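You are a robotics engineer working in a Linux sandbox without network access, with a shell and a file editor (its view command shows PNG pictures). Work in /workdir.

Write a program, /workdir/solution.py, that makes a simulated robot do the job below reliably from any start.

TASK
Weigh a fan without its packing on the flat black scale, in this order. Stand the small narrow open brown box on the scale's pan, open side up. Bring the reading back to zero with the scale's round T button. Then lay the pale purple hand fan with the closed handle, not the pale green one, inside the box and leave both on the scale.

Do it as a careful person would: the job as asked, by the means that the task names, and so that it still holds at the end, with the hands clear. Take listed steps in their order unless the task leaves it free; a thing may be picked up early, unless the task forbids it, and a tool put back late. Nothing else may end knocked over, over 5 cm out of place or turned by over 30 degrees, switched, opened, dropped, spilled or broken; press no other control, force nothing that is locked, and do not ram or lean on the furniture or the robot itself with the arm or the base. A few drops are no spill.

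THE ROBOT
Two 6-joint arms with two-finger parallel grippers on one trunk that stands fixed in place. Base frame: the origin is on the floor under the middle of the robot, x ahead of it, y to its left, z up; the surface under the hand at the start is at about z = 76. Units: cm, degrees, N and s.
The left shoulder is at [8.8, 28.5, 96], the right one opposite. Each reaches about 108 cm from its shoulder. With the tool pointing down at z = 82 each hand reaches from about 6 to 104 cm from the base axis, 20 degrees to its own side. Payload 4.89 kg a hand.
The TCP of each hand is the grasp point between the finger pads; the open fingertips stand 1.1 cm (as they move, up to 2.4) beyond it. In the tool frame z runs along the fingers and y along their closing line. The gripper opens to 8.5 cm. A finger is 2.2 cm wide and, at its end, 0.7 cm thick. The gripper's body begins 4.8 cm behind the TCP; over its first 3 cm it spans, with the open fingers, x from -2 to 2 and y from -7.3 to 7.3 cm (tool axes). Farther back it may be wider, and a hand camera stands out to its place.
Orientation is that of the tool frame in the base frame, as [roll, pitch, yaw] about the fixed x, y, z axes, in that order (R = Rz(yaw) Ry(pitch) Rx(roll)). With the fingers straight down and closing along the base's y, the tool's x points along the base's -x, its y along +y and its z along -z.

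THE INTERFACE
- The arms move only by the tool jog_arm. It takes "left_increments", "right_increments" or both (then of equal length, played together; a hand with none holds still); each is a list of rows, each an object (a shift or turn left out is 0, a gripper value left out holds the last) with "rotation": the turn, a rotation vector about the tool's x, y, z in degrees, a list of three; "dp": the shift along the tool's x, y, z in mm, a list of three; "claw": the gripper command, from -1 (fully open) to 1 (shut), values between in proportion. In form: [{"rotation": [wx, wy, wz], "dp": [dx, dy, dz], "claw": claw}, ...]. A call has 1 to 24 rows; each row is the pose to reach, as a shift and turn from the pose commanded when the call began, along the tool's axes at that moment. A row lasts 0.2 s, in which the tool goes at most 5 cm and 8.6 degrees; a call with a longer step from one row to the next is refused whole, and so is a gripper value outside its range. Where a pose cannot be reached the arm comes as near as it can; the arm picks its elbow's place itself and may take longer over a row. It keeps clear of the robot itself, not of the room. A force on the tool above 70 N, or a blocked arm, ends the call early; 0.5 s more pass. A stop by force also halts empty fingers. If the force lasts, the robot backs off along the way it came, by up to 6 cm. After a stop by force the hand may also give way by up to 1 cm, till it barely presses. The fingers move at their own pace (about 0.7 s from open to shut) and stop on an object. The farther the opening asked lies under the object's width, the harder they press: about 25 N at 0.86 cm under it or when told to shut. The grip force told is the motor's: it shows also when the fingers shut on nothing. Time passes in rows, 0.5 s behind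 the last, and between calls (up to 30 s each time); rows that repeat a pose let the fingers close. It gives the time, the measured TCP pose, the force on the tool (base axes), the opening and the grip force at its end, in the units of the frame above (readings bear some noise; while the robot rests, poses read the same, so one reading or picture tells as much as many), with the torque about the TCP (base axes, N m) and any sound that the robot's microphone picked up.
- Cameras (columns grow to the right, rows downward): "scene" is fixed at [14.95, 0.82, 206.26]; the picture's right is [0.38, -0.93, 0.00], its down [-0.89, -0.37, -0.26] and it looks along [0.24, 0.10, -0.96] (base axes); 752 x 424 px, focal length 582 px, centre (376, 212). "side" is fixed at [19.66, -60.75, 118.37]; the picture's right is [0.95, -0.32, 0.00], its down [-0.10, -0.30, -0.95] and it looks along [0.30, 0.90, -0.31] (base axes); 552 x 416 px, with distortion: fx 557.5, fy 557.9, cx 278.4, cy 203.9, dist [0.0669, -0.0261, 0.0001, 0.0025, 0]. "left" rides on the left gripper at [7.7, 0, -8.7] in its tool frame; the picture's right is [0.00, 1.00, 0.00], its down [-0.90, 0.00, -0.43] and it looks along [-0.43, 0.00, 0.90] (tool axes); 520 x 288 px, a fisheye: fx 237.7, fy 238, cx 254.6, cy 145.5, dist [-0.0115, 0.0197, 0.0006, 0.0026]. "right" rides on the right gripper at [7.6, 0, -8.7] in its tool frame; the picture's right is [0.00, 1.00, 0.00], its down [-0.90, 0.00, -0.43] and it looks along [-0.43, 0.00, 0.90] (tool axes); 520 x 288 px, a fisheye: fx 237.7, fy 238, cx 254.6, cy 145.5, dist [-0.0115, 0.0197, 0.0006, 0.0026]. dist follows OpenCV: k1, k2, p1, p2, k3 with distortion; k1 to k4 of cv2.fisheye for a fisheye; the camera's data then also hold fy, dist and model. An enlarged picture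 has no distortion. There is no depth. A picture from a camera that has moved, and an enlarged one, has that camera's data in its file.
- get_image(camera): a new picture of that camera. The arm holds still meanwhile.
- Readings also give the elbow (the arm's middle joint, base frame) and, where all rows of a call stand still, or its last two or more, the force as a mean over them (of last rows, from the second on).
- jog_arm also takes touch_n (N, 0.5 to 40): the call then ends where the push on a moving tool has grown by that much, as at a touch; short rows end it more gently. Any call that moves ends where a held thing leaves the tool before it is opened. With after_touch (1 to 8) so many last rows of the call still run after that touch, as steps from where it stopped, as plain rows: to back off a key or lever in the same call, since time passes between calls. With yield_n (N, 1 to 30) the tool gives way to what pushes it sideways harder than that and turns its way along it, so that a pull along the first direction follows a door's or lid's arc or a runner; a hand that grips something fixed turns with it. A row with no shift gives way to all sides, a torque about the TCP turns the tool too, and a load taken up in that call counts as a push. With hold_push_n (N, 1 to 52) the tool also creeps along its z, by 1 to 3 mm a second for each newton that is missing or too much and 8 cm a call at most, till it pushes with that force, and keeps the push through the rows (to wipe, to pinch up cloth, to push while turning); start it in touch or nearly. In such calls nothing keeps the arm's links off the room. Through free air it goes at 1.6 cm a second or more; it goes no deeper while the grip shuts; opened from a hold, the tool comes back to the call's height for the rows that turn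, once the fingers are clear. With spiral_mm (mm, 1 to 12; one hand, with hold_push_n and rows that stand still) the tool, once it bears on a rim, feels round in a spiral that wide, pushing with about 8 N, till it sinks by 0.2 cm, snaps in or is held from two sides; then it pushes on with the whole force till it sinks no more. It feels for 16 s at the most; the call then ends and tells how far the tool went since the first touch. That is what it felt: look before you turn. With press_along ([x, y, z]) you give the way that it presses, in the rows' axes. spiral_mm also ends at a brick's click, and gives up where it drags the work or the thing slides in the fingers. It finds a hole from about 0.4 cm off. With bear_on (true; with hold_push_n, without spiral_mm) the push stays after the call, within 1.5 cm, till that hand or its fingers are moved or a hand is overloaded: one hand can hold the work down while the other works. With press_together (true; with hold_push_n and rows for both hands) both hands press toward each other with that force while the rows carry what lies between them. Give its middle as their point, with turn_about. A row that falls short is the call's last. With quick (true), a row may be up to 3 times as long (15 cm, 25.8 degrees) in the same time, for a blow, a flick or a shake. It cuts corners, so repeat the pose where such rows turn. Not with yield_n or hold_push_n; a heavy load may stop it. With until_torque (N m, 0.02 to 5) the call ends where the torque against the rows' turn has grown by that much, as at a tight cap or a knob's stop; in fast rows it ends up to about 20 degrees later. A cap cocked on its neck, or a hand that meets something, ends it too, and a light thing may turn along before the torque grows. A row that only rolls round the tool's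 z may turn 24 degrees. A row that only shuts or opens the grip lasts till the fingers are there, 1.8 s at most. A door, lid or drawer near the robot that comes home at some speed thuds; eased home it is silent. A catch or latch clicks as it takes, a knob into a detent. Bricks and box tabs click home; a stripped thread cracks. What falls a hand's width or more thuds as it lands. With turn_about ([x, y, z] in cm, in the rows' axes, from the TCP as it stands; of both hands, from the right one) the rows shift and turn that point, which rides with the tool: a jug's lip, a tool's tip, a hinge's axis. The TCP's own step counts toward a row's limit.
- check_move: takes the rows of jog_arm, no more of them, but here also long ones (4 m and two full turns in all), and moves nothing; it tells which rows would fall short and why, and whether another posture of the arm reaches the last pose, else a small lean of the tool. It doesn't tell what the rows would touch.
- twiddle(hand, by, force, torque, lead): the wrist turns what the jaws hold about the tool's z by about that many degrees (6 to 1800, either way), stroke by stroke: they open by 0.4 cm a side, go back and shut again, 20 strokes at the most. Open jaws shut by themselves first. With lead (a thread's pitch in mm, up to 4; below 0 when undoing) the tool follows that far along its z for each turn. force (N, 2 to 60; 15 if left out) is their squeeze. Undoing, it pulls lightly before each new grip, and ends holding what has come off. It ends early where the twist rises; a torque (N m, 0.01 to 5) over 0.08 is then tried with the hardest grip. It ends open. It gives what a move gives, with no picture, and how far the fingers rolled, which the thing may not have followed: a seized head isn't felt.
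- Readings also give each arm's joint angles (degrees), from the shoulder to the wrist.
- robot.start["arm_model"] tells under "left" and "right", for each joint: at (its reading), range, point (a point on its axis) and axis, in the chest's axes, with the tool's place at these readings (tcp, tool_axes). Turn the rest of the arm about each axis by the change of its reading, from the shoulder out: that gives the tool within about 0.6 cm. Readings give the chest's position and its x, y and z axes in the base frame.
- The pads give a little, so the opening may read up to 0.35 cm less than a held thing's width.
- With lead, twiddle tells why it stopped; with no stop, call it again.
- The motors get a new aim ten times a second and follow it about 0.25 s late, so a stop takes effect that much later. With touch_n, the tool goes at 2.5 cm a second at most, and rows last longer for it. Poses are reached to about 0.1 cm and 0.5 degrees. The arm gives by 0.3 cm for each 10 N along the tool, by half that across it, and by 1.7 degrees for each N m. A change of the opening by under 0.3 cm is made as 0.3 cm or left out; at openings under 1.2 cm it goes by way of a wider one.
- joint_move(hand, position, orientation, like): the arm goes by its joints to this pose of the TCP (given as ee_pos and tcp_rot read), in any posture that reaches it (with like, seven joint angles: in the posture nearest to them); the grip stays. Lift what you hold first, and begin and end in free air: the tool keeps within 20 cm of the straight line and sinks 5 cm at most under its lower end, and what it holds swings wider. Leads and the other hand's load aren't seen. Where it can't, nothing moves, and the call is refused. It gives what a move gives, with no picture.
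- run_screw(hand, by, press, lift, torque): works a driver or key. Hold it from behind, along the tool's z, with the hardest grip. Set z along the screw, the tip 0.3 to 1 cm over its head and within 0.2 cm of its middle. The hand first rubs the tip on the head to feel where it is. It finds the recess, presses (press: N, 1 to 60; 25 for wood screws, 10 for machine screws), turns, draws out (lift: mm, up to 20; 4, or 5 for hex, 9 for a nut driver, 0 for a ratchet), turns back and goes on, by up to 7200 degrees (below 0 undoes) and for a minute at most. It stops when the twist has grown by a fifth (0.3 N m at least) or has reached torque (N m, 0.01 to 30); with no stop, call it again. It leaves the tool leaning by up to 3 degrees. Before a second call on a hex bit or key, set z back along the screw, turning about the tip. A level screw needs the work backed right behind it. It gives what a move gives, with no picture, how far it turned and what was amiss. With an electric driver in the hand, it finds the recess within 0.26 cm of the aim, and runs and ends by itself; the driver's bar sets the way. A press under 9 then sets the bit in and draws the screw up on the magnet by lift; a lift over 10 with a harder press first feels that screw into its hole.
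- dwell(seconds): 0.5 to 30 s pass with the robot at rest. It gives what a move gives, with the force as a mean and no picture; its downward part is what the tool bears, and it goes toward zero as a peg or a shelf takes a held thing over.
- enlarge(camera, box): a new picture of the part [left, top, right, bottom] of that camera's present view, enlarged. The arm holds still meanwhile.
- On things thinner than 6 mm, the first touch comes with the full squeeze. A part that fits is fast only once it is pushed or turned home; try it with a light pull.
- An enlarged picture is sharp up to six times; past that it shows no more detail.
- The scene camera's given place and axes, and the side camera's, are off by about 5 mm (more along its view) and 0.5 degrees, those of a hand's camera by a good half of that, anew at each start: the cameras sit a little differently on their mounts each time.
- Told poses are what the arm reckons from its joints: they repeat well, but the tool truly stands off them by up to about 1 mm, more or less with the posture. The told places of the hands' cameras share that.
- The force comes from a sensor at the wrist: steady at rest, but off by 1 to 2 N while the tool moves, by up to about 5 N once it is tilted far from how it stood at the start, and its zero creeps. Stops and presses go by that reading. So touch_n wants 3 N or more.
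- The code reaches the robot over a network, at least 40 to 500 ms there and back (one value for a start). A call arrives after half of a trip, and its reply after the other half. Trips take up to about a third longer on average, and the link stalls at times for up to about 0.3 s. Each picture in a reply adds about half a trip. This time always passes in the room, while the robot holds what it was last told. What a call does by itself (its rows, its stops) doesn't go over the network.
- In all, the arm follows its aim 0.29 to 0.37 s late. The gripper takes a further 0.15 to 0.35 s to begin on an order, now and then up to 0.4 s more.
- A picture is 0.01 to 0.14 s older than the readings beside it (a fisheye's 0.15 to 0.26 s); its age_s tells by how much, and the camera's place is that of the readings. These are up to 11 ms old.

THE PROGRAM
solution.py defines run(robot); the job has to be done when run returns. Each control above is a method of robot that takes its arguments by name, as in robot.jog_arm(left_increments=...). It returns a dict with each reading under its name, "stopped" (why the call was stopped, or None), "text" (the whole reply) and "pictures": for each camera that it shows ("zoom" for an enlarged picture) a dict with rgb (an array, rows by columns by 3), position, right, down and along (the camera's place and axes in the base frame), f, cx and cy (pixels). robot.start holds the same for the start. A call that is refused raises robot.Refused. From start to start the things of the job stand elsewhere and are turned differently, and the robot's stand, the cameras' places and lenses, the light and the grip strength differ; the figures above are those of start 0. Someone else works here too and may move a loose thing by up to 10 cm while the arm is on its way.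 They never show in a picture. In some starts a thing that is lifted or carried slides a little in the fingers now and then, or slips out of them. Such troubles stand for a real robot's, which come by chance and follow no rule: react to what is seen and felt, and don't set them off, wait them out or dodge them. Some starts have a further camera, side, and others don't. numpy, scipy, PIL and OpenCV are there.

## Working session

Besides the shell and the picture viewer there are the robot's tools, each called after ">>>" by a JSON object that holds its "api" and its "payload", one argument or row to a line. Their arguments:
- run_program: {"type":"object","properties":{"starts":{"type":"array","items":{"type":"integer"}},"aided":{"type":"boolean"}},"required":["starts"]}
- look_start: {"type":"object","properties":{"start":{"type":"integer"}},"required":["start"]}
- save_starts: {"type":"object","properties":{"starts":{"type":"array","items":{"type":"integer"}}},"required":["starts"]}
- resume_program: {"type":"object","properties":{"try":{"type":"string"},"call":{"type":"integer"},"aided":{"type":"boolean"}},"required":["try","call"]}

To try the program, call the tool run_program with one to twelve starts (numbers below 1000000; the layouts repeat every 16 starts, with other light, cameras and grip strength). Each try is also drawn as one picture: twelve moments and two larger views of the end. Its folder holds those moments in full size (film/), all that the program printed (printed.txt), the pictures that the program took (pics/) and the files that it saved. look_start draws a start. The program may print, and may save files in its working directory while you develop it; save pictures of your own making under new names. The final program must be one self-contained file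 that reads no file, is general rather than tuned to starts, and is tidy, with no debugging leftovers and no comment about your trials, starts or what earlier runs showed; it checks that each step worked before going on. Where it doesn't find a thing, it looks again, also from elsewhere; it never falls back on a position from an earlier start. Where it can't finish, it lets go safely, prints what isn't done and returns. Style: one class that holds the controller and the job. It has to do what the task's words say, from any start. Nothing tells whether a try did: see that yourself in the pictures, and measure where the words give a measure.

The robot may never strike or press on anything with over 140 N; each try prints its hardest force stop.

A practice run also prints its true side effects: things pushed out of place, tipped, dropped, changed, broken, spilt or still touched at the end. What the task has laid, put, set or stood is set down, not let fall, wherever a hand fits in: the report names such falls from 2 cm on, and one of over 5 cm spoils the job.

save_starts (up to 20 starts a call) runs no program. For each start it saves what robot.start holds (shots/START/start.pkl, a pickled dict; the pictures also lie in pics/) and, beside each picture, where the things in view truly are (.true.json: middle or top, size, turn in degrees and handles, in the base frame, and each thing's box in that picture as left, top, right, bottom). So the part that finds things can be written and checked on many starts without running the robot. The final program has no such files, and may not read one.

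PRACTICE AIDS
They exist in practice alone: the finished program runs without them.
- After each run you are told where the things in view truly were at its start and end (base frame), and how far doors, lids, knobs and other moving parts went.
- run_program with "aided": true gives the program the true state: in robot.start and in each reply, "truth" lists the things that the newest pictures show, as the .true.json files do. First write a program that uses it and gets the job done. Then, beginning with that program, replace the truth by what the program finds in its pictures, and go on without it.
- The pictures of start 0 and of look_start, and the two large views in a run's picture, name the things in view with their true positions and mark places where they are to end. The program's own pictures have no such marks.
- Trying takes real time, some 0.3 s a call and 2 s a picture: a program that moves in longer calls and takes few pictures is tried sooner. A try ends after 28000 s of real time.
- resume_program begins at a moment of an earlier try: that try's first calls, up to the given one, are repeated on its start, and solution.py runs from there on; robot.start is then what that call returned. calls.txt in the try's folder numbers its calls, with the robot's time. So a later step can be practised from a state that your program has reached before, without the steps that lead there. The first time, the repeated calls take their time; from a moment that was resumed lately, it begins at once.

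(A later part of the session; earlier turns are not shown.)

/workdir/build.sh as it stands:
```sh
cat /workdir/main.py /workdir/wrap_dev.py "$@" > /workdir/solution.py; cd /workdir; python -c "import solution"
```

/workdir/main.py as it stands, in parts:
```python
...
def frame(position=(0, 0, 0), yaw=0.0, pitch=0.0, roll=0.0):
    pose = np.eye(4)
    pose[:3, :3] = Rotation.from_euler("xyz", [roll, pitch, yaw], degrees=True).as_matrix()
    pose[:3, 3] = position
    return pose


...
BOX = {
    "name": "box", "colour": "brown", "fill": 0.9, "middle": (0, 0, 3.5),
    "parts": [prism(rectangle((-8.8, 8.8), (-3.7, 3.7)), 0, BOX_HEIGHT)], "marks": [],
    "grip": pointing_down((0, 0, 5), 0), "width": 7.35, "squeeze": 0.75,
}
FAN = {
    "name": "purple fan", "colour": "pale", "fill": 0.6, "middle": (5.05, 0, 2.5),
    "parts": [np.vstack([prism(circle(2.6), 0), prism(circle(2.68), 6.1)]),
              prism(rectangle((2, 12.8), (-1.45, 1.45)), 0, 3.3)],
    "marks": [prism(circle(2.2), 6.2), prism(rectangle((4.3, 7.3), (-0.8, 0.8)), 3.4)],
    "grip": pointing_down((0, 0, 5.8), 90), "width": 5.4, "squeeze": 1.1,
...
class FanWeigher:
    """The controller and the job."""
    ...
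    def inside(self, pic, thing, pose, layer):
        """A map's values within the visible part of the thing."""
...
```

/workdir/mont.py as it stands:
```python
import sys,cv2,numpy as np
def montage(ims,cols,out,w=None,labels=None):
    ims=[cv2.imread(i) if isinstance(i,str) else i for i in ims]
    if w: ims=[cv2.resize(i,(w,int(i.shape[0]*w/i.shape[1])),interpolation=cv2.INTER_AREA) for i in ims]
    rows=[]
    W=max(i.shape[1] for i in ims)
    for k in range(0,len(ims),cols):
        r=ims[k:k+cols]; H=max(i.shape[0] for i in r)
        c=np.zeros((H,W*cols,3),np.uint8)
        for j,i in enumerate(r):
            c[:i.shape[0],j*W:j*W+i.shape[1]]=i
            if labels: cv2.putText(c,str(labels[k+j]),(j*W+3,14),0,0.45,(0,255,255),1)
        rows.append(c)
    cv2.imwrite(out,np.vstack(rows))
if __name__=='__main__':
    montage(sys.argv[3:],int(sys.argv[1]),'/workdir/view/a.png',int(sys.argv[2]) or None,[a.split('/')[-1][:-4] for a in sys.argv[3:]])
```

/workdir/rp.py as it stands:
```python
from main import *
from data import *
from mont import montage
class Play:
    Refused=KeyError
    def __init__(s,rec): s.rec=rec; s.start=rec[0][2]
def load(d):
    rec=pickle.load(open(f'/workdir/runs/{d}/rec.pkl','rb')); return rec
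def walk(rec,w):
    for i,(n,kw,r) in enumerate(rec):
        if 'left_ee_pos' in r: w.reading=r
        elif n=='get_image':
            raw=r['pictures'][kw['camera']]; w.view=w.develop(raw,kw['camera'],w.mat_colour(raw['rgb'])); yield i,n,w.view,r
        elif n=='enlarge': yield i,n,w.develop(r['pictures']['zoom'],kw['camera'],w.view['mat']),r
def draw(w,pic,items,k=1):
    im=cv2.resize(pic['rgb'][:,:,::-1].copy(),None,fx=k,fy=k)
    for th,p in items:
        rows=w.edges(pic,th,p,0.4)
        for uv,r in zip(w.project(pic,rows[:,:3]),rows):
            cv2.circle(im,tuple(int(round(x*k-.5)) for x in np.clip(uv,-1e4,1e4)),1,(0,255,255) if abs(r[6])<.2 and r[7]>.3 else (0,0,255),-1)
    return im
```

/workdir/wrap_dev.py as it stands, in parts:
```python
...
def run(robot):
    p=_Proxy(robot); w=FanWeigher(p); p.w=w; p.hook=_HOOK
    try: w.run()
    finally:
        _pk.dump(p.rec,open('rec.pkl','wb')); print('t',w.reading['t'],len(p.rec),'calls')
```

>>> {"api": "run_program", "payload": {
  "starts": [100,101,102,103,104,105]
}}

```text
start 100: the program crashed; ended at 116 s after 66 calls; force stops 0; side effects: fan is still touched; picture: runs/011_start100/film.png
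truly, at the start (base frame, cm): fan box middle [36.5, 32.0, 79.5], turned -152.0 degrees; bench scale pan top [70.8, -5.0, 77.8], turned -90.0 degrees; bench scale tare button middle [60.4, -10.5, 77.9], slid to -0.0 (shut 0.0, open 0.2); finished fan middle [71.0, 12.6, 79.2], turned -176.0 degrees; fan box top [36.5, 32.0, 76.1], turned -152.0 degrees; vane wheel middle [81.0, 48.0, 98.5], turned to 0.0 degrees (shut 0.0, open 360.0); green fan power button middle [65.1, 29.0, 79.4], slid to -0.0 (shut 0.0, open 0.1); handle cover middle [66.1, 29.0, 79.0], turned 180.0 degrees; finished fan middle [69.0, 29.0, 79.2], turned 180.0 degrees; fan impeller middle [74.0, 29.0, 78.3], turned to 0.0 degrees (shut 0.0, open 360.0); air tester switch middle [70.6, 65.0, 81.1], turned to 0.0 degrees (shut 0.0, open 90.0); zero key middle [58.8, 64.5, 78.5], slid to -0.0 (shut 0.0, open 0.2); bench scale middle [69.0, -5.0, 76.9], turned -90.0 degrees; lot card middle [63.0, -25.0, 76.1], turned -90.0 degrees; tally counter middle [60.0, 67.0, 77.1], turned -90.0 degrees; count key middle [58.8, 68.6, 78.5], slid to -0.0 (shut 0.0, open 0.2)
truly, at the end (base frame, cm): fan box middle [70.7, -5.2, 81.3], turned -180.0 degrees; bench scale pan top [70.8, -5.0, 77.8], turned -90.0 degrees; bench scale tare button middle [60.4, -10.5, 77.9], slid to -0.0 (shut 0.0, open 0.2); finished fan middle [70.9, 12.6, 91.3], turned -176.0 degrees; fan box top [70.7, -5.2, 77.9], turned -180.0 degrees; handle cover middle [68.0, 12.4, 91.1], turned -176.0 degrees; purple fan power button middle [67.0, 12.3, 91.6], slid to -0.0 (shut 0.0, open 0.1); fan impeller middle [74.0, 29.0, 78.3], turned to 0.0 degrees (shut 0.0, open 360.0); finished fan middle [69.0, 29.0, 79.2], turned 180.0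 degrees; handle cover middle [66.1, 29.0, 79.0], turned 180.0 degrees; green fan power button middle [65.1, 29.0, 79.4], slid to -0.0 (shut 0.0, open 0.1); bench scale middle [69.0, -5.0, 76.9], turned -90.0 degrees; box lid middle [96.0, 17.0, 77.0], turned -90.0 degrees; rubber stamp middle [76.0, -22.0, 79.9], turned -90.0 degrees; lot card middle [63.0, -25.0, 76.1], turned -90.0 degrees; dust cloth middle [115.8, 22.7, 76.3], its own corners [[106.5, 32.5, 76.3], [105.9, 14.0, 76.3], [124.5, 13.3, 76.3], [125.1, 31.8, 76.3]], 100% lying open
truly, parts that move: bench scale tare button slides from 0 (shut) to 2 (open) mm: -0 at the start, -0 to 1.5 on the way, -0 at the end; vane wheel turns from 0 (shut) to 360 (open) degrees: 0 at the start, 0 to 0 on the way, 0 at the end; green fan power button slides from 0 (shut) to 1 (open) mm: -0 at the start, -0 to -0 on the way, -0 at the end; fan impeller turns from 0 (shut) to 360 (open) degrees: 0 at the start, 0 to 0 on the way, 0 at the end; air tester switch turns from 0 (shut) to 90 (open) degrees: 0 at the start, 0 to 0 on the way, 0 at the end; zero key slides from 0 (shut) to 2 (open) mm: -0 at the start, -0 to -0 on the way, -0 at the end; count key slides from 0 (shut) to 2 (open) mm: -0 at the start, -0 to -0 on the way, -0 at the end; purple fan power button slides from 0 (shut) to 1 (open) mm: -0 at the start, -0 to -0 on the way, -0 at the end
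t 115.8 67 calls
Traceback (most recent call last):
  File "solution.py", line 740, in run
    try: w.run()
         ~~~~~^^
  File "solution.py", line 688, in run
    self.advance()
    ~~~~~~~~~~~~^^
  File "solution.py", line 676, in advance
    self.lay_fan()
    ~~~~~~~~~~~~^^
  File "solution.py", line 651, in lay_fan
    hold = head @ self.fan_in_hand()
                  ~~~~~~~~~~~~~~~~^^
  File "solution.py", line 732, in g
    if name=='fan_in_hand': extra=_fmt([self.support([a[0]],FAN,self.seen['purple fan']),self.seen['purple fan']])
                                                      ~^^^
IndexError: tuple index out of range

start 101: the program crashed; ended at 107 s after 61 calls; force stops 0; side effects: fan is still touched; picture: runs/011_start101/film.png
truly, at the start (base frame, cm): fan box middle [39.4, -0.1, 79.5], turned 134.0 degrees; bench scale pan top [65.8, -5.0, 77.8], turned -90.0 degrees; bench scale tare button middle [55.4, -10.5, 77.9], slid to -0.0 (shut 0.0, open 0.2); finished fan middle [66.0, 12.6, 79.2], turned -176.0 degrees; fan box top [39.4, -0.1, 76.1], turned 134.0 degrees; green fan power button middle [60.1, 29.0, 79.4], slid to -0.0 (shut 0.0, open 0.1); rubber stamp middle [71.0, -22.0, 79.9], turned -90.0 degrees; handle cover middle [61.1, 29.0, 79.0], turned 180.0 degrees; purple fan power button middle [62.1, 12.4, 79.4], slid to -0.0 (shut 0.0, open 0.1); handle cover middle [63.1, 12.4, 79.0], turned -176.0 degrees; lot card middle [58.0, -25.0, 76.1], turned -90.0 degrees; finished fan middle [64.0, 29.0, 79.2], turned 180.0 degrees; ink pad middle [69.0, -40.0, 76.8], turned -90.0 degrees; vane wheel middle [76.0, 48.0, 98.5], turned to 0.0 degrees (shut 0.0, open 360.0); bench scale middle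 [64.0, -5.0, 76.9], turned -90.0 degrees
truly, at the end (base frame, cm): fan box middle [65.9, -4.8, 81.3], turned 0.0 degrees; bench scale pan top [65.8, -5.0, 77.8], turned -90.0 degrees; bench scale tare button middle [55.4, -10.5, 77.9], slid to -0.0 (shut 0.0, open 0.2); finished fan middle [66.0, 12.6, 91.3], turned -173.0 degrees; fan box top [65.9, -4.8, 77.9], turned 0.0 degrees; handle cover middle [63.2, 12.3, 91.0], turned -173.0 degrees; purple fan power button middle [62.2, 12.1, 91.5], slid to -0.0 (shut 0.0, open 0.1); fan impeller middle [69.0, 29.0, 78.3], turned to 0.0 degrees (shut 0.0, open 360.0); finished fan middle [64.0, 29.0, 79.2], turned 180.0 degrees; handle cover middle [61.1, 29.0, 79.0], turned 180.0 degrees; green fan power button middle [60.1, 29.0, 79.4], slid to -0.0 (shut 0.0, open 0.1); bench scale middle [64.0, -5.0, 76.9], turned -90.0 degrees; box lid middle [91.0, 17.0, 77.0], turned -90.0 degrees; vane wheel middle [76.0, 48.0, 98.5], turned to 0.0 degrees (shut 0.0, open 360.0); rubber stamp middle [71.0, -22.0, 79.9], turned -90.0 degrees; lot card middle [58.0, -25.0, 76.1], turned -90.0 degrees
truly, parts that move: bench scale tare button slides from 0 (shut) to 2 (open) mm: -0 at the start, -0 to 1.5 on the way, -0 at the end; green fan power button slides from 0 (shut) to 1 (open) mm: -0 at the start, -0 to -0 on the way, -0 at the end; purple fan power button slides from 0 (shut) to 1 (open) mm: -0 at the start, -0 to -0 on the way, -0 at the end; vane wheel turns from 0 (shut) to 360 (open) degrees: 0 at the start, 0 to 0 on the way, 0 at the end; fan impeller turns from 0 (shut) to 360 (open) degrees: -0 at the start, -0 to -0 on the way, 0 at the end; fan impeller turns from 0 (shut) to 360 (open) degrees: -0 at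 the start, -0 to -0 on the way, 0 at the end; fan impeller turns from 0 (shut) to 360 (open) degrees: 0 at the start, 0 to 0 on the way, 0 at the end; fan impeller turns from 0 (shut) to 360 (open) degrees: -0.5 at the start, -0.5 to -0.5 on the way, -0.5 at the end
t 107.0 62 calls
Traceback (most recent call last):
  File "solution.py", line 740, in run
    try: w.run()
         ~~~~~^^
  File "solution.py", line 688, in run
    self.advance()
    ~~~~~~~~~~~~^^
  File "solution.py", line 676, in advance
    self.lay_fan()
    ~~~~~~~~~~~~^^
  File "solution.py", line 651, in lay_fan
    hold = head @ self.fan_in_hand()
                  ~~~~~~~~~~~~~~~~^^
  File "solution.py", line 732, in g
    if name=='fan_in_hand': extra=_fmt([self.support([a[0]],FAN,self.seen['purple fan']),self.seen['purple fan']])
                                                      ~^^^
IndexError: tuple index out of range

start 102: the program crashed; ended at 151 s after 80 calls; force stops 0; side effects: fan is still touched; picture: runs/011_start102/film.png
truly, at the start (base frame, cm): fan box middle [44.7, 17.2, 79.5], turned 65.0 degrees; bench scale pan top [70.8, -5.0, 77.8], turned -90.0 degrees; bench scale tare button middle [60.4, -10.5, 77.9], slid to -0.0 (shut 0.0, open 0.2); finished fan middle [71.0, 12.6, 79.2], turned -176.0 degrees; fan box top [44.7, 17.2, 76.1], turned 65.0 degrees; rubber stamp middle [76.0, -22.0, 79.9], turned -90.0 degrees; lot card middle [63.0, -25.0, 76.1], turned -90.0 degrees; ink pad middle [74.0, -40.0, 76.8], turned -90.0 degrees; bench scale middle [69.0, -5.0, 76.9], turned -90.0 degrees; green fan power button middle [65.1, 29.0, 79.4], slid to -0.0 (shut 0.0, open 0.1); handle cover middle [66.1, 29.0, 79.0], turned 180.0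 degrees; finished fan middle [69.0, 29.0, 79.2], turned 180.0 degrees; purple fan power button middle [67.1, 12.4, 79.4], slid to -0.0 (shut 0.0, open 0.1); handle cover middle [68.1, 12.4, 79.0], turned -176.0 degrees; shipping carton middle [106.2, -23.5, 85.5], turned -90.0 degrees
truly, at the end (base frame, cm): fan box middle [70.9, -4.8, 81.3], turned 0.0 degrees; bench scale pan top [70.8, -5.0, 77.8], turned -90.0 degrees; bench scale tare button middle [60.4, -10.5, 77.9], slid to -0.0 (shut 0.0, open 0.2); finished fan middle [71.0, 12.6, 91.4], turned -176.0 degrees; fan box top [70.9, -4.8, 77.9], turned 0.0 degrees; handle cover middle [68.2, 12.4, 91.2], turned -176.0 degrees; purple fan power button middle [67.1, 12.4, 91.6], slid to -0.0 (shut 0.0, open 0.1); fan impeller middle [74.0, 29.0, 78.3], turned to 0.0 degrees (shut 0.0, open 360.0); finished fan middle [69.0, 29.0, 79.2], turned 180.0 degrees; handle cover middle [66.1, 29.0, 79.0], turned 180.0 degrees; green fan power button middle [65.1, 29.0, 79.4], slid to -0.0 (shut 0.0, open 0.1); bench scale middle [69.0, -5.0, 76.9], turned -90.0 degrees; box lid middle [96.0, 17.0, 77.0], turned -90.0 degrees; rubber stamp middle [76.0, -22.0, 79.9], turned -90.0 degrees; lot card middle [63.0, -25.0, 76.1], turned -90.0 degrees; dust cloth middle [115.8, 22.7, 76.3], its own corners [[106.5, 32.5, 76.3], [105.9, 14.0, 76.3], [124.5, 13.3, 76.3], [125.1, 31.8, 76.3]], 100% lying open
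truly, parts that move: bench scale tare button slides from 0 (shut) to 2 (open) mm: -0 at the start, -0 to 1.5 on the way, -0 at the end; green fan power button slides from 0 (shut) to 1 (open) mm: -0 at the start, -0 to -0 on the way, -0 at the end; purple fan power button slides from 0 (shut) to 1 (open) mm: -0 at the start, -0 to -0 on the way, -0 at the end; zero key slides from 0 (shut) to 2 (open) mm: -0 at the start, -0 to -0 on the way, -0 at the end; fan impeller turns from 0 (shut) to 360 (open) degrees: -0 at the start, -0 to -0 on the way, 0 at the end; fan impeller turns from 0 (shut) to 360 (open) degrees: -0 at the start, -0 to -0 on the way, -0 at the end; fan impeller turns from 0 (shut) to 360 (open) degrees: 0 at the start, 0 to 0 on the way, 0 at the end; fan impeller turns from 0 (shut) to 360 (open) degrees: 0 at the start, 0 to 0 on the way, 0 at the end
Trouble: the box slipped out of the fingers.
t 150.0 81 calls
Traceback (most recent call last):
  File "solution.py", line 740, in run
    try: w.run()
         ~~~~~^^
  File "solution.py", line 688, in run
    self.advance()
    ~~~~~~~~~~~~^^
  File "solution.py", line 676, in advance
    self.lay_fan()
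    ~~~~~~~~~~~~^^
  File "solution.py", line 651, in lay_fan
    hold = head @ self.fan_in_hand()
                  ~~~~~~~~~~~~~~~~^^
  File "solution.py", line 732, in g
    if name=='fan_in_hand': extra=_fmt([self.support([a[0]],FAN,self.seen['purple fan']),self.seen['purple fan']])
                                                      ~^^^
IndexError: tuple index out of range

start 103: the program crashed; ended at 99 s after 63 calls; force stops 0; side effects: fan is still touched; picture: runs/011_start103/film.png
truly, at the start (base frame, cm): fan box middle [34.0, 26.5, 79.5], turned -125.0 degrees; bench scale pan top [65.8, 0.0, 77.8], turned -90.0 degrees; bench scale tare button middle [55.4, -5.5, 77.9], slid to -0.0 (shut 0.0, open 0.2); finished fan middle [66.0, 17.6, 79.2], turned -176.0 degrees; fan box top [34.0, 26.5, 76.1], turned -125.0 degrees; handle cover middle [61.1, 34.0, 79.0], turned 180.0 degrees; finished fan middle [64.0, 34.0, 79.2], turned 180.0 degrees; bench scale middle [64.0, 0.0, 76.9], turned -90.0 degrees; lot card middle [58.0, -20.0, 76.1], turned -90.0 degrees; rubber stamp middle [71.0, -17.0, 79.9], turned -90.0 degrees; purple fan power button middle [62.1, 17.4, 79.4], slid to -0.0 (shut 0.0, open 0.1); handle cover middle [63.1, 17.4, 79.0], turned -176.0 degrees; ink pad middle [69.0, -35.0, 76.8], turned -90.0 degrees; air tester switch middle [65.6, 70.0, 81.1], turned to 0.0 degrees (shut 0.0, open 90.0); zero key middle [53.8, 69.5, 78.5], slid to -0.0 (shut 0.0, open 0.2); tally counter middle [55.0, 72.0, 77.1], turned -90.0 degrees
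truly, at the end (base frame, cm): fan box middle [65.9, 0.1, 81.3], turned -180.0 degrees; bench scale pan top [65.8, 0.0, 77.8], turned -90.0 degrees; bench scale tare button middle [55.4, -5.5, 77.9], slid to -0.0 (shut 0.0, open 0.2); finished fan middle [66.2, 17.6, 89.4], turned -176.0 degrees; fan box top [65.9, 0.1, 77.9], turned -180.0 degrees; fan impeller middle [71.3, 18.0, 89.2], turned to -0.0 degrees (shut 0.0, open 360.0); handle cover middle [63.5, 17.4, 88.7], turned -176.0 degrees; purple fan power button middle [62.4, 17.3, 89.0], slid to -0.0 (shut 0.0, open 0.1); fan impeller middle [69.0, 34.0, 78.3], turned to 0.0 degrees (shut 0.0, open 360.0); finished fan middle [64.0, 34.0, 79.2], turned 180.0 degrees; handle cover middle [61.1, 34.0, 79.0], turned 180.0 degrees; green fan power button middle [60.1, 34.0, 79.4], slid to -0.0 (shut 0.0, open 0.1); bench scale middle [64.0, 0.0, 76.9], turned -90.0 degrees; box lid middle [91.0, 22.0, 77.0], turned -90.0 degrees; rubber stamp middle [71.0, -17.0, 79.9], turned -90.0 degrees; lot card middle [58.0, -20.0, 76.1], turned -90.0 degrees
truly, parts that move: bench scale tare button slides from 0 (shut) to 2 (open) mm: -0 at the start, -0 to 1.5 on the way, -0 at the end; purple fan power button slides from 0 (shut) to 1 (open) mm: -0 at the start, -0 to -0 on the way, -0 at the end; air tester switch turns from 0 (shut) to 90 (open) degrees: 0 at the start, 0 to 0 on the way, 0 at the end; zero key slides from 0 (shut) to 2 (open) mm: -0 at the start, -0 to -0 on the way, -0 at the end; green fan power button slides from 0 (shut) to 1 (open) mm: -0 at the start, -0 to -0 on the way, -0 at the end; fan impeller turns from 0 (shut) to 360 (open) degrees: -0 at the start, -0 to -0 on the way, -0 at the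 end; fan impeller turns from 0 (shut) to 360 (open) degrees: -0 at the start, -0 to -0 on the way, -0 at the end; fan impeller turns from 0 (shut) to 360 (open) degrees: 0 at the start, 0 to 0 on the way, 0 at the end
t 99.1 64 calls
Traceback (most recent call last):
  File "solution.py", line 740, in run
    try: w.run()
         ~~~~~^^
  File "solution.py", line 688, in run
    self.advance()
    ~~~~~~~~~~~~^^
  File "solution.py", line 676, in advance
    self.lay_fan()
    ~~~~~~~~~~~~^^
  File "solution.py", line 651, in lay_fan
    hold = head @ self.fan_in_hand()
                  ~~~~~~~~~~~~~~~~^^
  File "solution.py", line 732, in g
    if name=='fan_in_hand': extra=_fmt([self.support([a[0]],FAN,self.seen['purple fan']),self.seen['purple fan']])
                                                      ~^^^
IndexError: tuple index out of range

start 104: the program crashed; ended at 113 s after 66 calls; force stops 0; side effects: fan is still touched; picture: runs/011_start104/film.png
truly, at the start (base frame, cm): fan box middle [38.4, 27.1, 79.5], turned 66.0 degrees; bench scale pan top [65.8, -10.0, 77.8], turned -90.0 degrees; bench scale tare button middle [55.4, -15.5, 77.9], slid to -0.0 (shut 0.0, open 0.2); finished fan middle [66.0, 7.6, 79.2], turned -176.0 degrees; fan box top [38.4, 27.1, 76.1], turned 66.0 degrees; vane wheel middle [76.0, 43.0, 98.5], turned to 0.0 degrees (shut 0.0, open 360.0); green fan power button middle [60.1, 24.0, 79.4], slid to -0.0 (shut 0.0, open 0.1); handle cover middle [61.1, 24.0, 79.0], turned 180.0 degrees; air tester switch middle [65.6, 60.0, 81.1], turned to 0.0 degrees (shut 0.0, open 90.0); bench scale middle [64.0, -10.0, 76.9], turned -90.0 degrees; finished fan middle [64.0, 24.0, 79.2], turned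 180.0 degrees; fan impeller middle [69.0, 24.0, 78.3], turned to 0.0 degrees (shut 0.0, open 360.0); purple fan power button middle [62.1, 7.4, 79.4], slid to -0.0 (shut 0.0, open 0.1); zero key middle [53.8, 59.5, 78.5], slid to -0.0 (shut 0.0, open 0.2); handle cover middle [63.1, 7.4, 79.0], turned -176.0 degrees; tally counter middle [55.0, 62.0, 77.1], turned -90.0 degrees
truly, at the end (base frame, cm): fan box middle [65.7, -10.2, 81.3], turned 0.0 degrees; bench scale pan top [65.8, -10.0, 77.8], turned -90.0 degrees; bench scale tare button middle [55.4, -15.5, 77.9], slid to -0.0 (shut 0.0, open 0.2); finished fan middle [65.9, 7.6, 90.7], turned -176.0 degrees; fan box top [65.7, -10.2, 77.9], turned 0.0 degrees; handle cover middle [63.1, 7.4, 90.5], turned -176.0 degrees; purple fan power button middle [62.0, 7.4, 91.0], slid to -0.0 (shut 0.0, open 0.1); fan impeller middle [69.0, 24.0, 78.3], turned to 0.0 degrees (shut 0.0, open 360.0); finished fan middle [64.0, 24.0, 79.2], turned 180.0 degrees; handle cover middle [61.1, 24.0, 79.0], turned 180.0 degrees; green fan power button middle [60.1, 24.0, 79.4], slid to -0.0 (shut 0.0, open 0.1); bench scale middle [64.0, -10.0, 76.9], turned -90.0 degrees; box lid middle [91.0, 12.0, 77.0], turned -90.0 degrees; vane wheel middle [76.0, 43.0, 98.5], turned to 0.0 degrees (shut 0.0, open 360.0); rubber stamp middle [71.0, -27.0, 79.9], turned -90.0 degrees; lot card middle [58.0, -30.0, 76.1], turned -90.0 degrees
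truly, parts that move: bench scale tare button slides from 0 (shut) to 2 (open) mm: -0 at the start, -0 to 1.5 on the way, -0 at the end; vane wheel turns from 0 (shut) to 360 (open) degrees: 0 at the start, 0 to 0 on the way, 0 at the end; green fan power button slides from 0 (shut) to 1 (open) mm: -0 at the start, -0 to -0 on the way, -0 at the end; air tester switch turns from 0 (shut) to 90 (open) degrees: 0 at the start, 0 to 0 on the way, 0 at the end; fan impeller turns from 0 (shut) to 360 (open) degrees: 0 at the start, 0 to 0 on the way, 0 at the end; purple fan power button slides from 0 (shut) to 1 (open) mm: -0 at the start, -0 to -0 on the way, -0 at the end; zero key slides from 0 (shut) to 2 (open) mm: -0 at the start, -0 to -0 on the way, -0 at the end; count key slides from 0 (shut) to 2 (open) mm: -0 at the start, -0 to -0 on the way, -0 at the end
t 112.7 67 calls
Traceback (most recent call last):
  File "solution.py", line 740, in run
    try: w.run()
         ~~~~~^^
  File "solution.py", line 688, in run
    self.advance()
    ~~~~~~~~~~~~^^
  File "solution.py", line 676, in advance
    self.lay_fan()
    ~~~~~~~~~~~~^^
  File "solution.py", line 651, in lay_fan
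    hold = head @ self.fan_in_hand()
                  ~~~~~~~~~~~~~~~~^^
  File "solution.py", line 732, in g
    if name=='fan_in_hand': extra=_fmt([self.support([a[0]],FAN,self.seen['purple fan']),self.seen['purple fan']])
                                                      ~^^^
IndexError: tuple index out of range

start 105: the program crashed; ended at 140 s after 76 calls; force stops 0; side effects: fan is still touched; picture: runs/011_start105/film.png
truly, at the start (base frame, cm): fan box middle [37.5, 5.9, 79.5], turned -111.0 degrees; bench scale pan top [65.8, 0.0, 77.8], turned -90.0 degrees; bench scale tare button middle [55.4, -5.5, 77.9], slid to -0.0 (shut 0.0, open 0.2); finished fan middle [66.0, 17.6, 79.2], turned -176.0 degrees; fan box top [37.5, 5.9, 76.1], turned -111.0 degrees; green fan power button middle [60.1, 34.0, 79.4], slid to -0.0 (shut 0.0, open 0.1); handle cover middle [61.1, 34.0, 79.0], turned 180.0 degrees; finished fan middle [64.0, 34.0, 79.2], turned 180.0 degrees; fan impeller middle [69.0, 34.0, 78.3], turned to 0.0 degrees (shut 0.0, open 360.0); vane wheel middle [76.0, 53.0, 98.5], turned to 0.0 degrees (shut 0.0, open 360.0); purple fan power button middle [62.1, 17.4, 79.4], slid to -0.0 (shut 0.0, open 0.1); handle cover middle [63.1, 17.4, 79.0], turned -176.0 degrees; lot card middle [58.0, -20.0, 76.1], turned -90.0 degrees; rubber stamp middle [71.0, -17.0, 79.9], turned -90.0 degrees; ink pad middle [69.0, -35.0, 76.8], turned -90.0 degrees; box lid middle [91.0, 22.0, 77.0], turned -90.0 degrees
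truly, at the end (base frame, cm): fan box middle [65.7, 0.0, 81.3], turned 179.0 degrees; bench scale pan top [65.8, 0.0, 77.8], turned -90.0 degrees; bench scale tare button middle [55.4, -5.5, 77.9], slid to -0.0 (shut 0.0, open 0.2); finished fan middle [66.1, 17.7, 90.9], turned -176.0 degrees; fan box top [65.7, 0.0, 77.9], turned 179.0 degrees; handle cover middle [63.3, 17.5, 90.7], turned -176.0 degrees; purple fan power button middle [62.2, 17.4, 91.1], slid to -0.0 (shut 0.0, open 0.1); fan impeller middle [69.0, 34.0, 78.3], turned to 0.0 degrees (shut 0.0, open 360.0); finished fan middle [64.0, 34.0, 79.2], turned 180.0 degrees; handle cover middle [61.1, 34.0, 79.0], turned 180.0 degrees; green fan power button middle [60.1, 34.0, 79.4], slid to -0.0 (shut 0.0, open 0.1); bench scale middle [64.0, 0.0, 76.9], turned -90.0 degrees; box lid middle [91.0, 22.0, 77.0], turned -90.0 degrees; rubber stamp middle [71.0, -17.0, 79.9], turned -90.0 degrees; lot card middle [58.0, -20.0, 76.1], turned -90.0 degrees; dust cloth middle [110.8, 27.8, 76.3], its own corners [[101.5, 37.5, 76.3], [100.9, 19.0, 76.3], [119.5, 18.3, 76.3], [120.1, 36.8, 76.3]], 100% lying open
truly, parts that move: bench scale tare button slides from 0 (shut) to 2 (open) mm: -0 at the start, -0 to 1.4 on the way, -0 at the end; green fan power button slides from 0 (shut) to 1 (open) mm: -0 at the start, -0 to -0 on the way, -0 at the end; fan impeller turns from 0 (shut) to 360 (open) degrees: 0 at the start, 0 to 0 on the way, 0 at the end; vane wheel turns from 0 (shut) to 360 (open) degrees: 0 at the start, 0 to 0 on the way, 0 at the end; purple fan power button slides from 0 (shut) to 1 (open) mm: -0 at the start, -0 to -0 on the way, -0 at the end; fan impeller turns from 0 (shut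) to 360 (open) degrees: -0 at the start, -0 to -0 on the way, -0 at the end; fan impeller turns from 0 (shut) to 360 (open) degrees: 0 at the start, 0 to 0 on the way, 0 at the end; fan impeller turns from 0 (shut) to 360 (open) degrees: -0 at the start, -0 to -0 on the way, -0 at the end
Trouble: the box isn't where it was seen.
t 139.1 77 calls
Traceback (most recent call last):
  File "solution.py", line 740, in run
    try: w.run()
         ~~~~~^^
  File "solution.py", line 688, in run
    self.advance()
    ~~~~~~~~~~~~^^
  File "solution.py", line 676, in advance
    self.lay_fan()
    ~~~~~~~~~~~~^^
  File "solution.py", line 651, in lay_fan
    hold = head @ self.fan_in_hand()
                  ~~~~~~~~~~~~~~~~^^
  File "solution.py", line 732, in g
    if name=='fan_in_hand': extra=_fmt([self.support([a[0]],FAN,self.seen['purple fan']),self.seen['purple fan']])
                                                      ~^^^
IndexError: tuple index out of range
```

```bash
cd /workdir; sed -i "s/self.support(\[a\[0\]\],FAN/self.support([self.view],FAN/" wrap_dev.py; sh build.sh
cat > replay.py <<'E'
"""Feed recorded replies to the present program, as far as its calls match."""
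import sys,pickle,os
sys.path.insert(0,'/workdir'); import solution
class End(BaseException): pass
class R:
    Refused=type('Refused',(Exception,),{})
    def __init__(s,rec): s.rec=rec; s.start=rec[0][2]; s.i=0
    def __getattr__(s,n):
        def f(**kw):
            s.i+=1
            if s.i>=len(s.rec) or s.rec[s.i][0]!=n: raise End()
            return s.rec[s.i][2]
        return f
os.makedirs('/tmp/rp',exist_ok=True); os.chdir('/tmp/rp')
for d in sys.argv[1:]:
    r=R(pickle.load(open(f'/workdir/runs/{d}/rec.pkl','rb')))
    try: solution.run(r)
    except End: print(d,'replayed',r.i,'of',len(r.rec))
E
python replay.py 011_start103; tail -4 /tmp/rp/log.txt | cut -c1-200; grep -B4 -A14 "left the tool" runs/011_start102/log.txt | cut -c1-170; grep -h "find_button\|calibrate" runs/011_*/log.txt | sed 's/.*->//' | cut -c1-24 | tr '\n' ' '; python mont.py 2 0 $(ls runs/011_start103/pics/*left.png | tail -1) $(ls runs/011_start104/pics/*left.png | tail -1)
```

```text
t 99.1 64 calls
011_start103 replayed 64 of 64
   >> pick [purple fan] -> None  0.1s
62 jog_arm t 99.1 [70.92, 17.91, 94.01] [-179.0, -1.6, 94.1] F [-0.1, -0.2, -1.3] gap 5.51  
63 get_image {'camera': 'left'} 
   >> fan_in_hand [] -> <0.16 -0.10 6.86 y89.9 t178> [0.97 <71.52 17.86 87.18 y-175.7 t8>] 0.1s
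25 jog_arm t 42.8 [44.74, 17.21, 80.96] [-179.7, -0.1, 155.5] F [0.9, -0.4, 0.1] gap 8.52  
26 jog_arm t 45.5 [44.77, 17.19, 81.04] [-179.7, -0.1, 155.5] F [0.3, -0.5, 2.9] gap 7.29  
   >> pick [box] -> None  0.1s
27 jog_arm t 47.4 [44.75, 17.17, 89.21] [-179.7, -0.1, 155.5] F [0.5, -0.2, -0.6] gap 7.29  
28 jog_arm t 50.0 [50.84, -4.93, 89.31] [-180.0, -0.2, 90.0] F [0.6, -0.5, 0.4] gap 6.6 stopped in row 10 (left hand): the held thing left the tool; the commanded pose  
29 jog_arm t 52.0 [50.83, -4.93, 89.33] [-180.0, -0.1, 90.0] F [0.8, -0.5, 0.0] gap 7.08  
30 jog_arm t 55.1 [50.79, -4.92, 94.3] [-180.0, -0.1, 90.0] F [0.4, -0.4, -0.3] gap 7.08  
31 jog_arm t 56.8 [50.79, -4.93, 94.3] [-180.0, -0.1, 90.0] F [0.5, -0.4, -0.4] gap 8.49  
32 jog_arm t 58.7 [50.82, -4.95, 106.03] [-180.0, -0.1, 90.0] F [0.5, -0.6, -0.2] gap 8.49  
33 jog_arm t 61.5 [71.08, 12.76, 106.02] [-180.0, -0.1, 90.0] F [0.6, -0.1, -0.2] gap 8.49  
34 get_image {'camera': 'left'} 
   >> search [[pic] purple fan] -> [[0.81 <76.07 13.07 76.00 y-176.4 t0>] [0.40 <76.15 13.09 76.00 y-50.2 t0>]]  0.4s
35 jog_arm t 65.1 [50.82, -4.93, 105.98] [-180.0, -0.1, 90.0] F [0.6, -0.6, 0.0] gap 8.49  
36 get_image {'camera': 'left'} 
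   >> search [[pic] box] -> [[0.87 <49.75 -0.62 76.00 y102.3 t0>] [0.87 <49.74 -0.62 76.00 y-77.7 t0>]]  0.2s
37 jog_arm t 68.1 [69.06, -4.95, 105.95] [-180.0, -0.2, 89.9] F [0.8, -0.1, -0.3] gap 8.49  
38 get_image {'camera': 'left'} 
   >> search [[pic] scale] -> [[1.00 <69.08 -4.94 76.00 y-0.0 t0>] [1.00 <69.08 -4.94 76.00 y180.0 t0>]]  0.3s
39 enlarge {'camera': 'left', 'box': [148, 32, 255, 140]} 
 [0.96 [ 60.14 -10.62  7  None [-0.05  0.07  0.33  [0.96 [ 60.21 -10.52  7  [0.90 [ 60.15 -10.54  7  [0.96 [ 55.3  -10.4   7  None [-0.2   0.04  0.09  [0.93 [ 55.43 -10.42  7  [0.94 [ 55.42 -10.41  7  [0.95 [ 60.18 -10.63  7  None [-0.25  0.22 -0.22  [0.92 [ 60.43 -10.45  7  [0.92 [ 60.44 -10.45  7  [0.92 [ 60.44 -10.52  7  [0.96 [55.12 -5.22 77.9  None [-0.3  -0.35 -0.29  [0.93 [55.38 -5.57 78.1  [0.95 [55.44 -5.59 78.1  [0.96 [ 55.24 -15.26  7  None [-0.11 -0.22  0.05  [0.95 [ 55.35 -15.51  7  [0.94 [ 55.36 -15.5   7  [0.97 [55.4  -5.74 77.9  None [-0.03  0.42 -0.35  [0.97 [55.42 -5.39 78.1  [0.97 [55.43 -5.39 78.1  [0.95 [55.42 -5.41 78.1 
```

View /workdir/view/a.png

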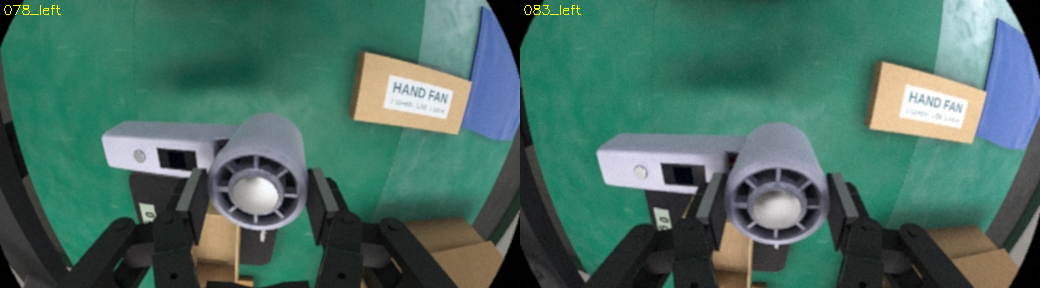

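```bash
cd /workdir; grep jog runs/011_start103/log.txt | tail -9 | cut -c1-110; for s in 100 101 102 103 104 105; do grep "search" runs/011_start$s/log.txt | sed -E 's/.*\] ([a-z ]+)\] -> \[\[([0-9.]+).*/\1 \2/; s/purple //' | tr '\n' ','; grep confirm runs/011_start$s/log.txt | awk '{printf " %s",$(NF-1)}'; echo; done
cat > t7.py <<'E'
from rp import *
rec=load('011_start102'); w=FanWeigher(Play(rec)); w.camera_shift=np.array([-0.25,0.22,-0.22]); ims=[]
for i,n,pic,r in walk(rec,w):
    if i in (34,36):
        th,p={34:(FAN,frame((76.07,13.07,76),-176.4)),36:(BOX,frame((49.75,-.62,76),102.3))}[i]
        ims.append(draw(w,pic,[(th,p)],3)[:500,450:1150]); ims.append(cv2.resize(cv2.cvtColor(np.uint8(pic[th['colour']]*255),cv2.COLOR_GRAY2BGR),None,fx=3,fy=3)[:500,450:1150])
        f=w.inside(pic,th,p,th['colour']); print(f.mean(),np.median(w.inside(pic,th,p,'tint')[f>.9]),pic['mat'])
montage(ims,2,'view/a.png')
E
python t7.py
```

```text
51 jog_arm t 81.9 [55.43, -5.48, 90.36] [-179.7, -0.1, 179.4] F [0.1, -0.3, 0.1] gap 0.0  
52 jog_arm t 84.1 [55.43, -5.48, 90.36] [-179.7, -0.1, 179.4] F [0.0, -0.2, 0.3] gap 8.47  
55 jog_arm t 86.1 [55.35, -5.47, 106.06] [-179.7, -0.1, 179.4] F [0.2, -0.5, 0.0] gap 8.47  
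56 jog_arm t 89.6 [71.05, 17.9, 105.93] [-179.2, -1.6, 93.4] F [-0.2, 0.0, 0.2] gap 8.47  
57 jog_arm t 91.6 [70.9, 17.8, 89.38] [-179.0, -1.7, 93.9] F [-0.1, -0.3, 0.3] gap 8.47  
59 jog_arm t 93.0 [70.85, 17.94, 86.37] [-179.0, -1.3, 93.9] F [0.2, 0.1, 0.6] gap 8.47  
60 jog_arm t 95.6 [70.9, 18.01, 82.42] [-179.0, -1.3, 93.9] F [-0.4, 0.1, 0.4] gap 8.47  
61 jog_arm t 97.5 [70.92, 18.01, 82.47] [-179.1, -1.3, 94.1] F [0.7, -0.3, 1.2] gap 5.41  
62 jog_arm t 99.1 [70.92, 17.91, 94.01] [-179.0, -1.6, 94.1] F [-0.1, -0.2, -1.3] gap 5.51  
scale 0.93,scale 1.00,fan 0.90,fan 0.93,box 0.15,box 0.00,box 0.99,box 1.00,scale 1.00,fan 0.99,box 0.99,scale 0.99, 0.99 0.93 0.97
scale 1.00,scale 1.00,fan 0.94,fan 0.87,box 1.00,box 1.00,scale 1.00,fan 0.86,box 1.00,scale 0.98, 1.00 0.96 0.97
scale 1.00,scale 1.00,fan 0.96,fan 0.84,box 1.00,box 0.99,scale 1.00,fan 0.81,box 0.87,scale 1.00,fan 0.80,box 1.00,scale 0.99, 1.00 1.00 0.99 0.96
scale 1.00,scale 1.00,fan 0.97,fan 0.81,box 1.00,box 0.99,scale 1.00,fan 0.77,fan 0.89,box 0.88,scale 0.99, 1.00 0.97 0.86
scale 1.00,scale 1.00,fan 0.60,fan 0.73,fan 0.87,box 0.99,box 1.00,scale 1.00,fan 0.73,fan 0.86,box 0.84,scale 0.98, 1.00 0.96 0.76
scale 1.00,scale 1.00,fan 0.98,fan 0.75,fan 0.88,box 0.99,box 1.00,scale 1.00,fan 0.85,box 1.00,scale 1.00,fan 0.76,fan 0.90,box 0.86,scale 0.98, was 1.00 0.98 0.85
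0.9418887 0.056228876 [ 47. 120. 101.]
1.0 -0.098009 [ 53. 134. 113.]
```

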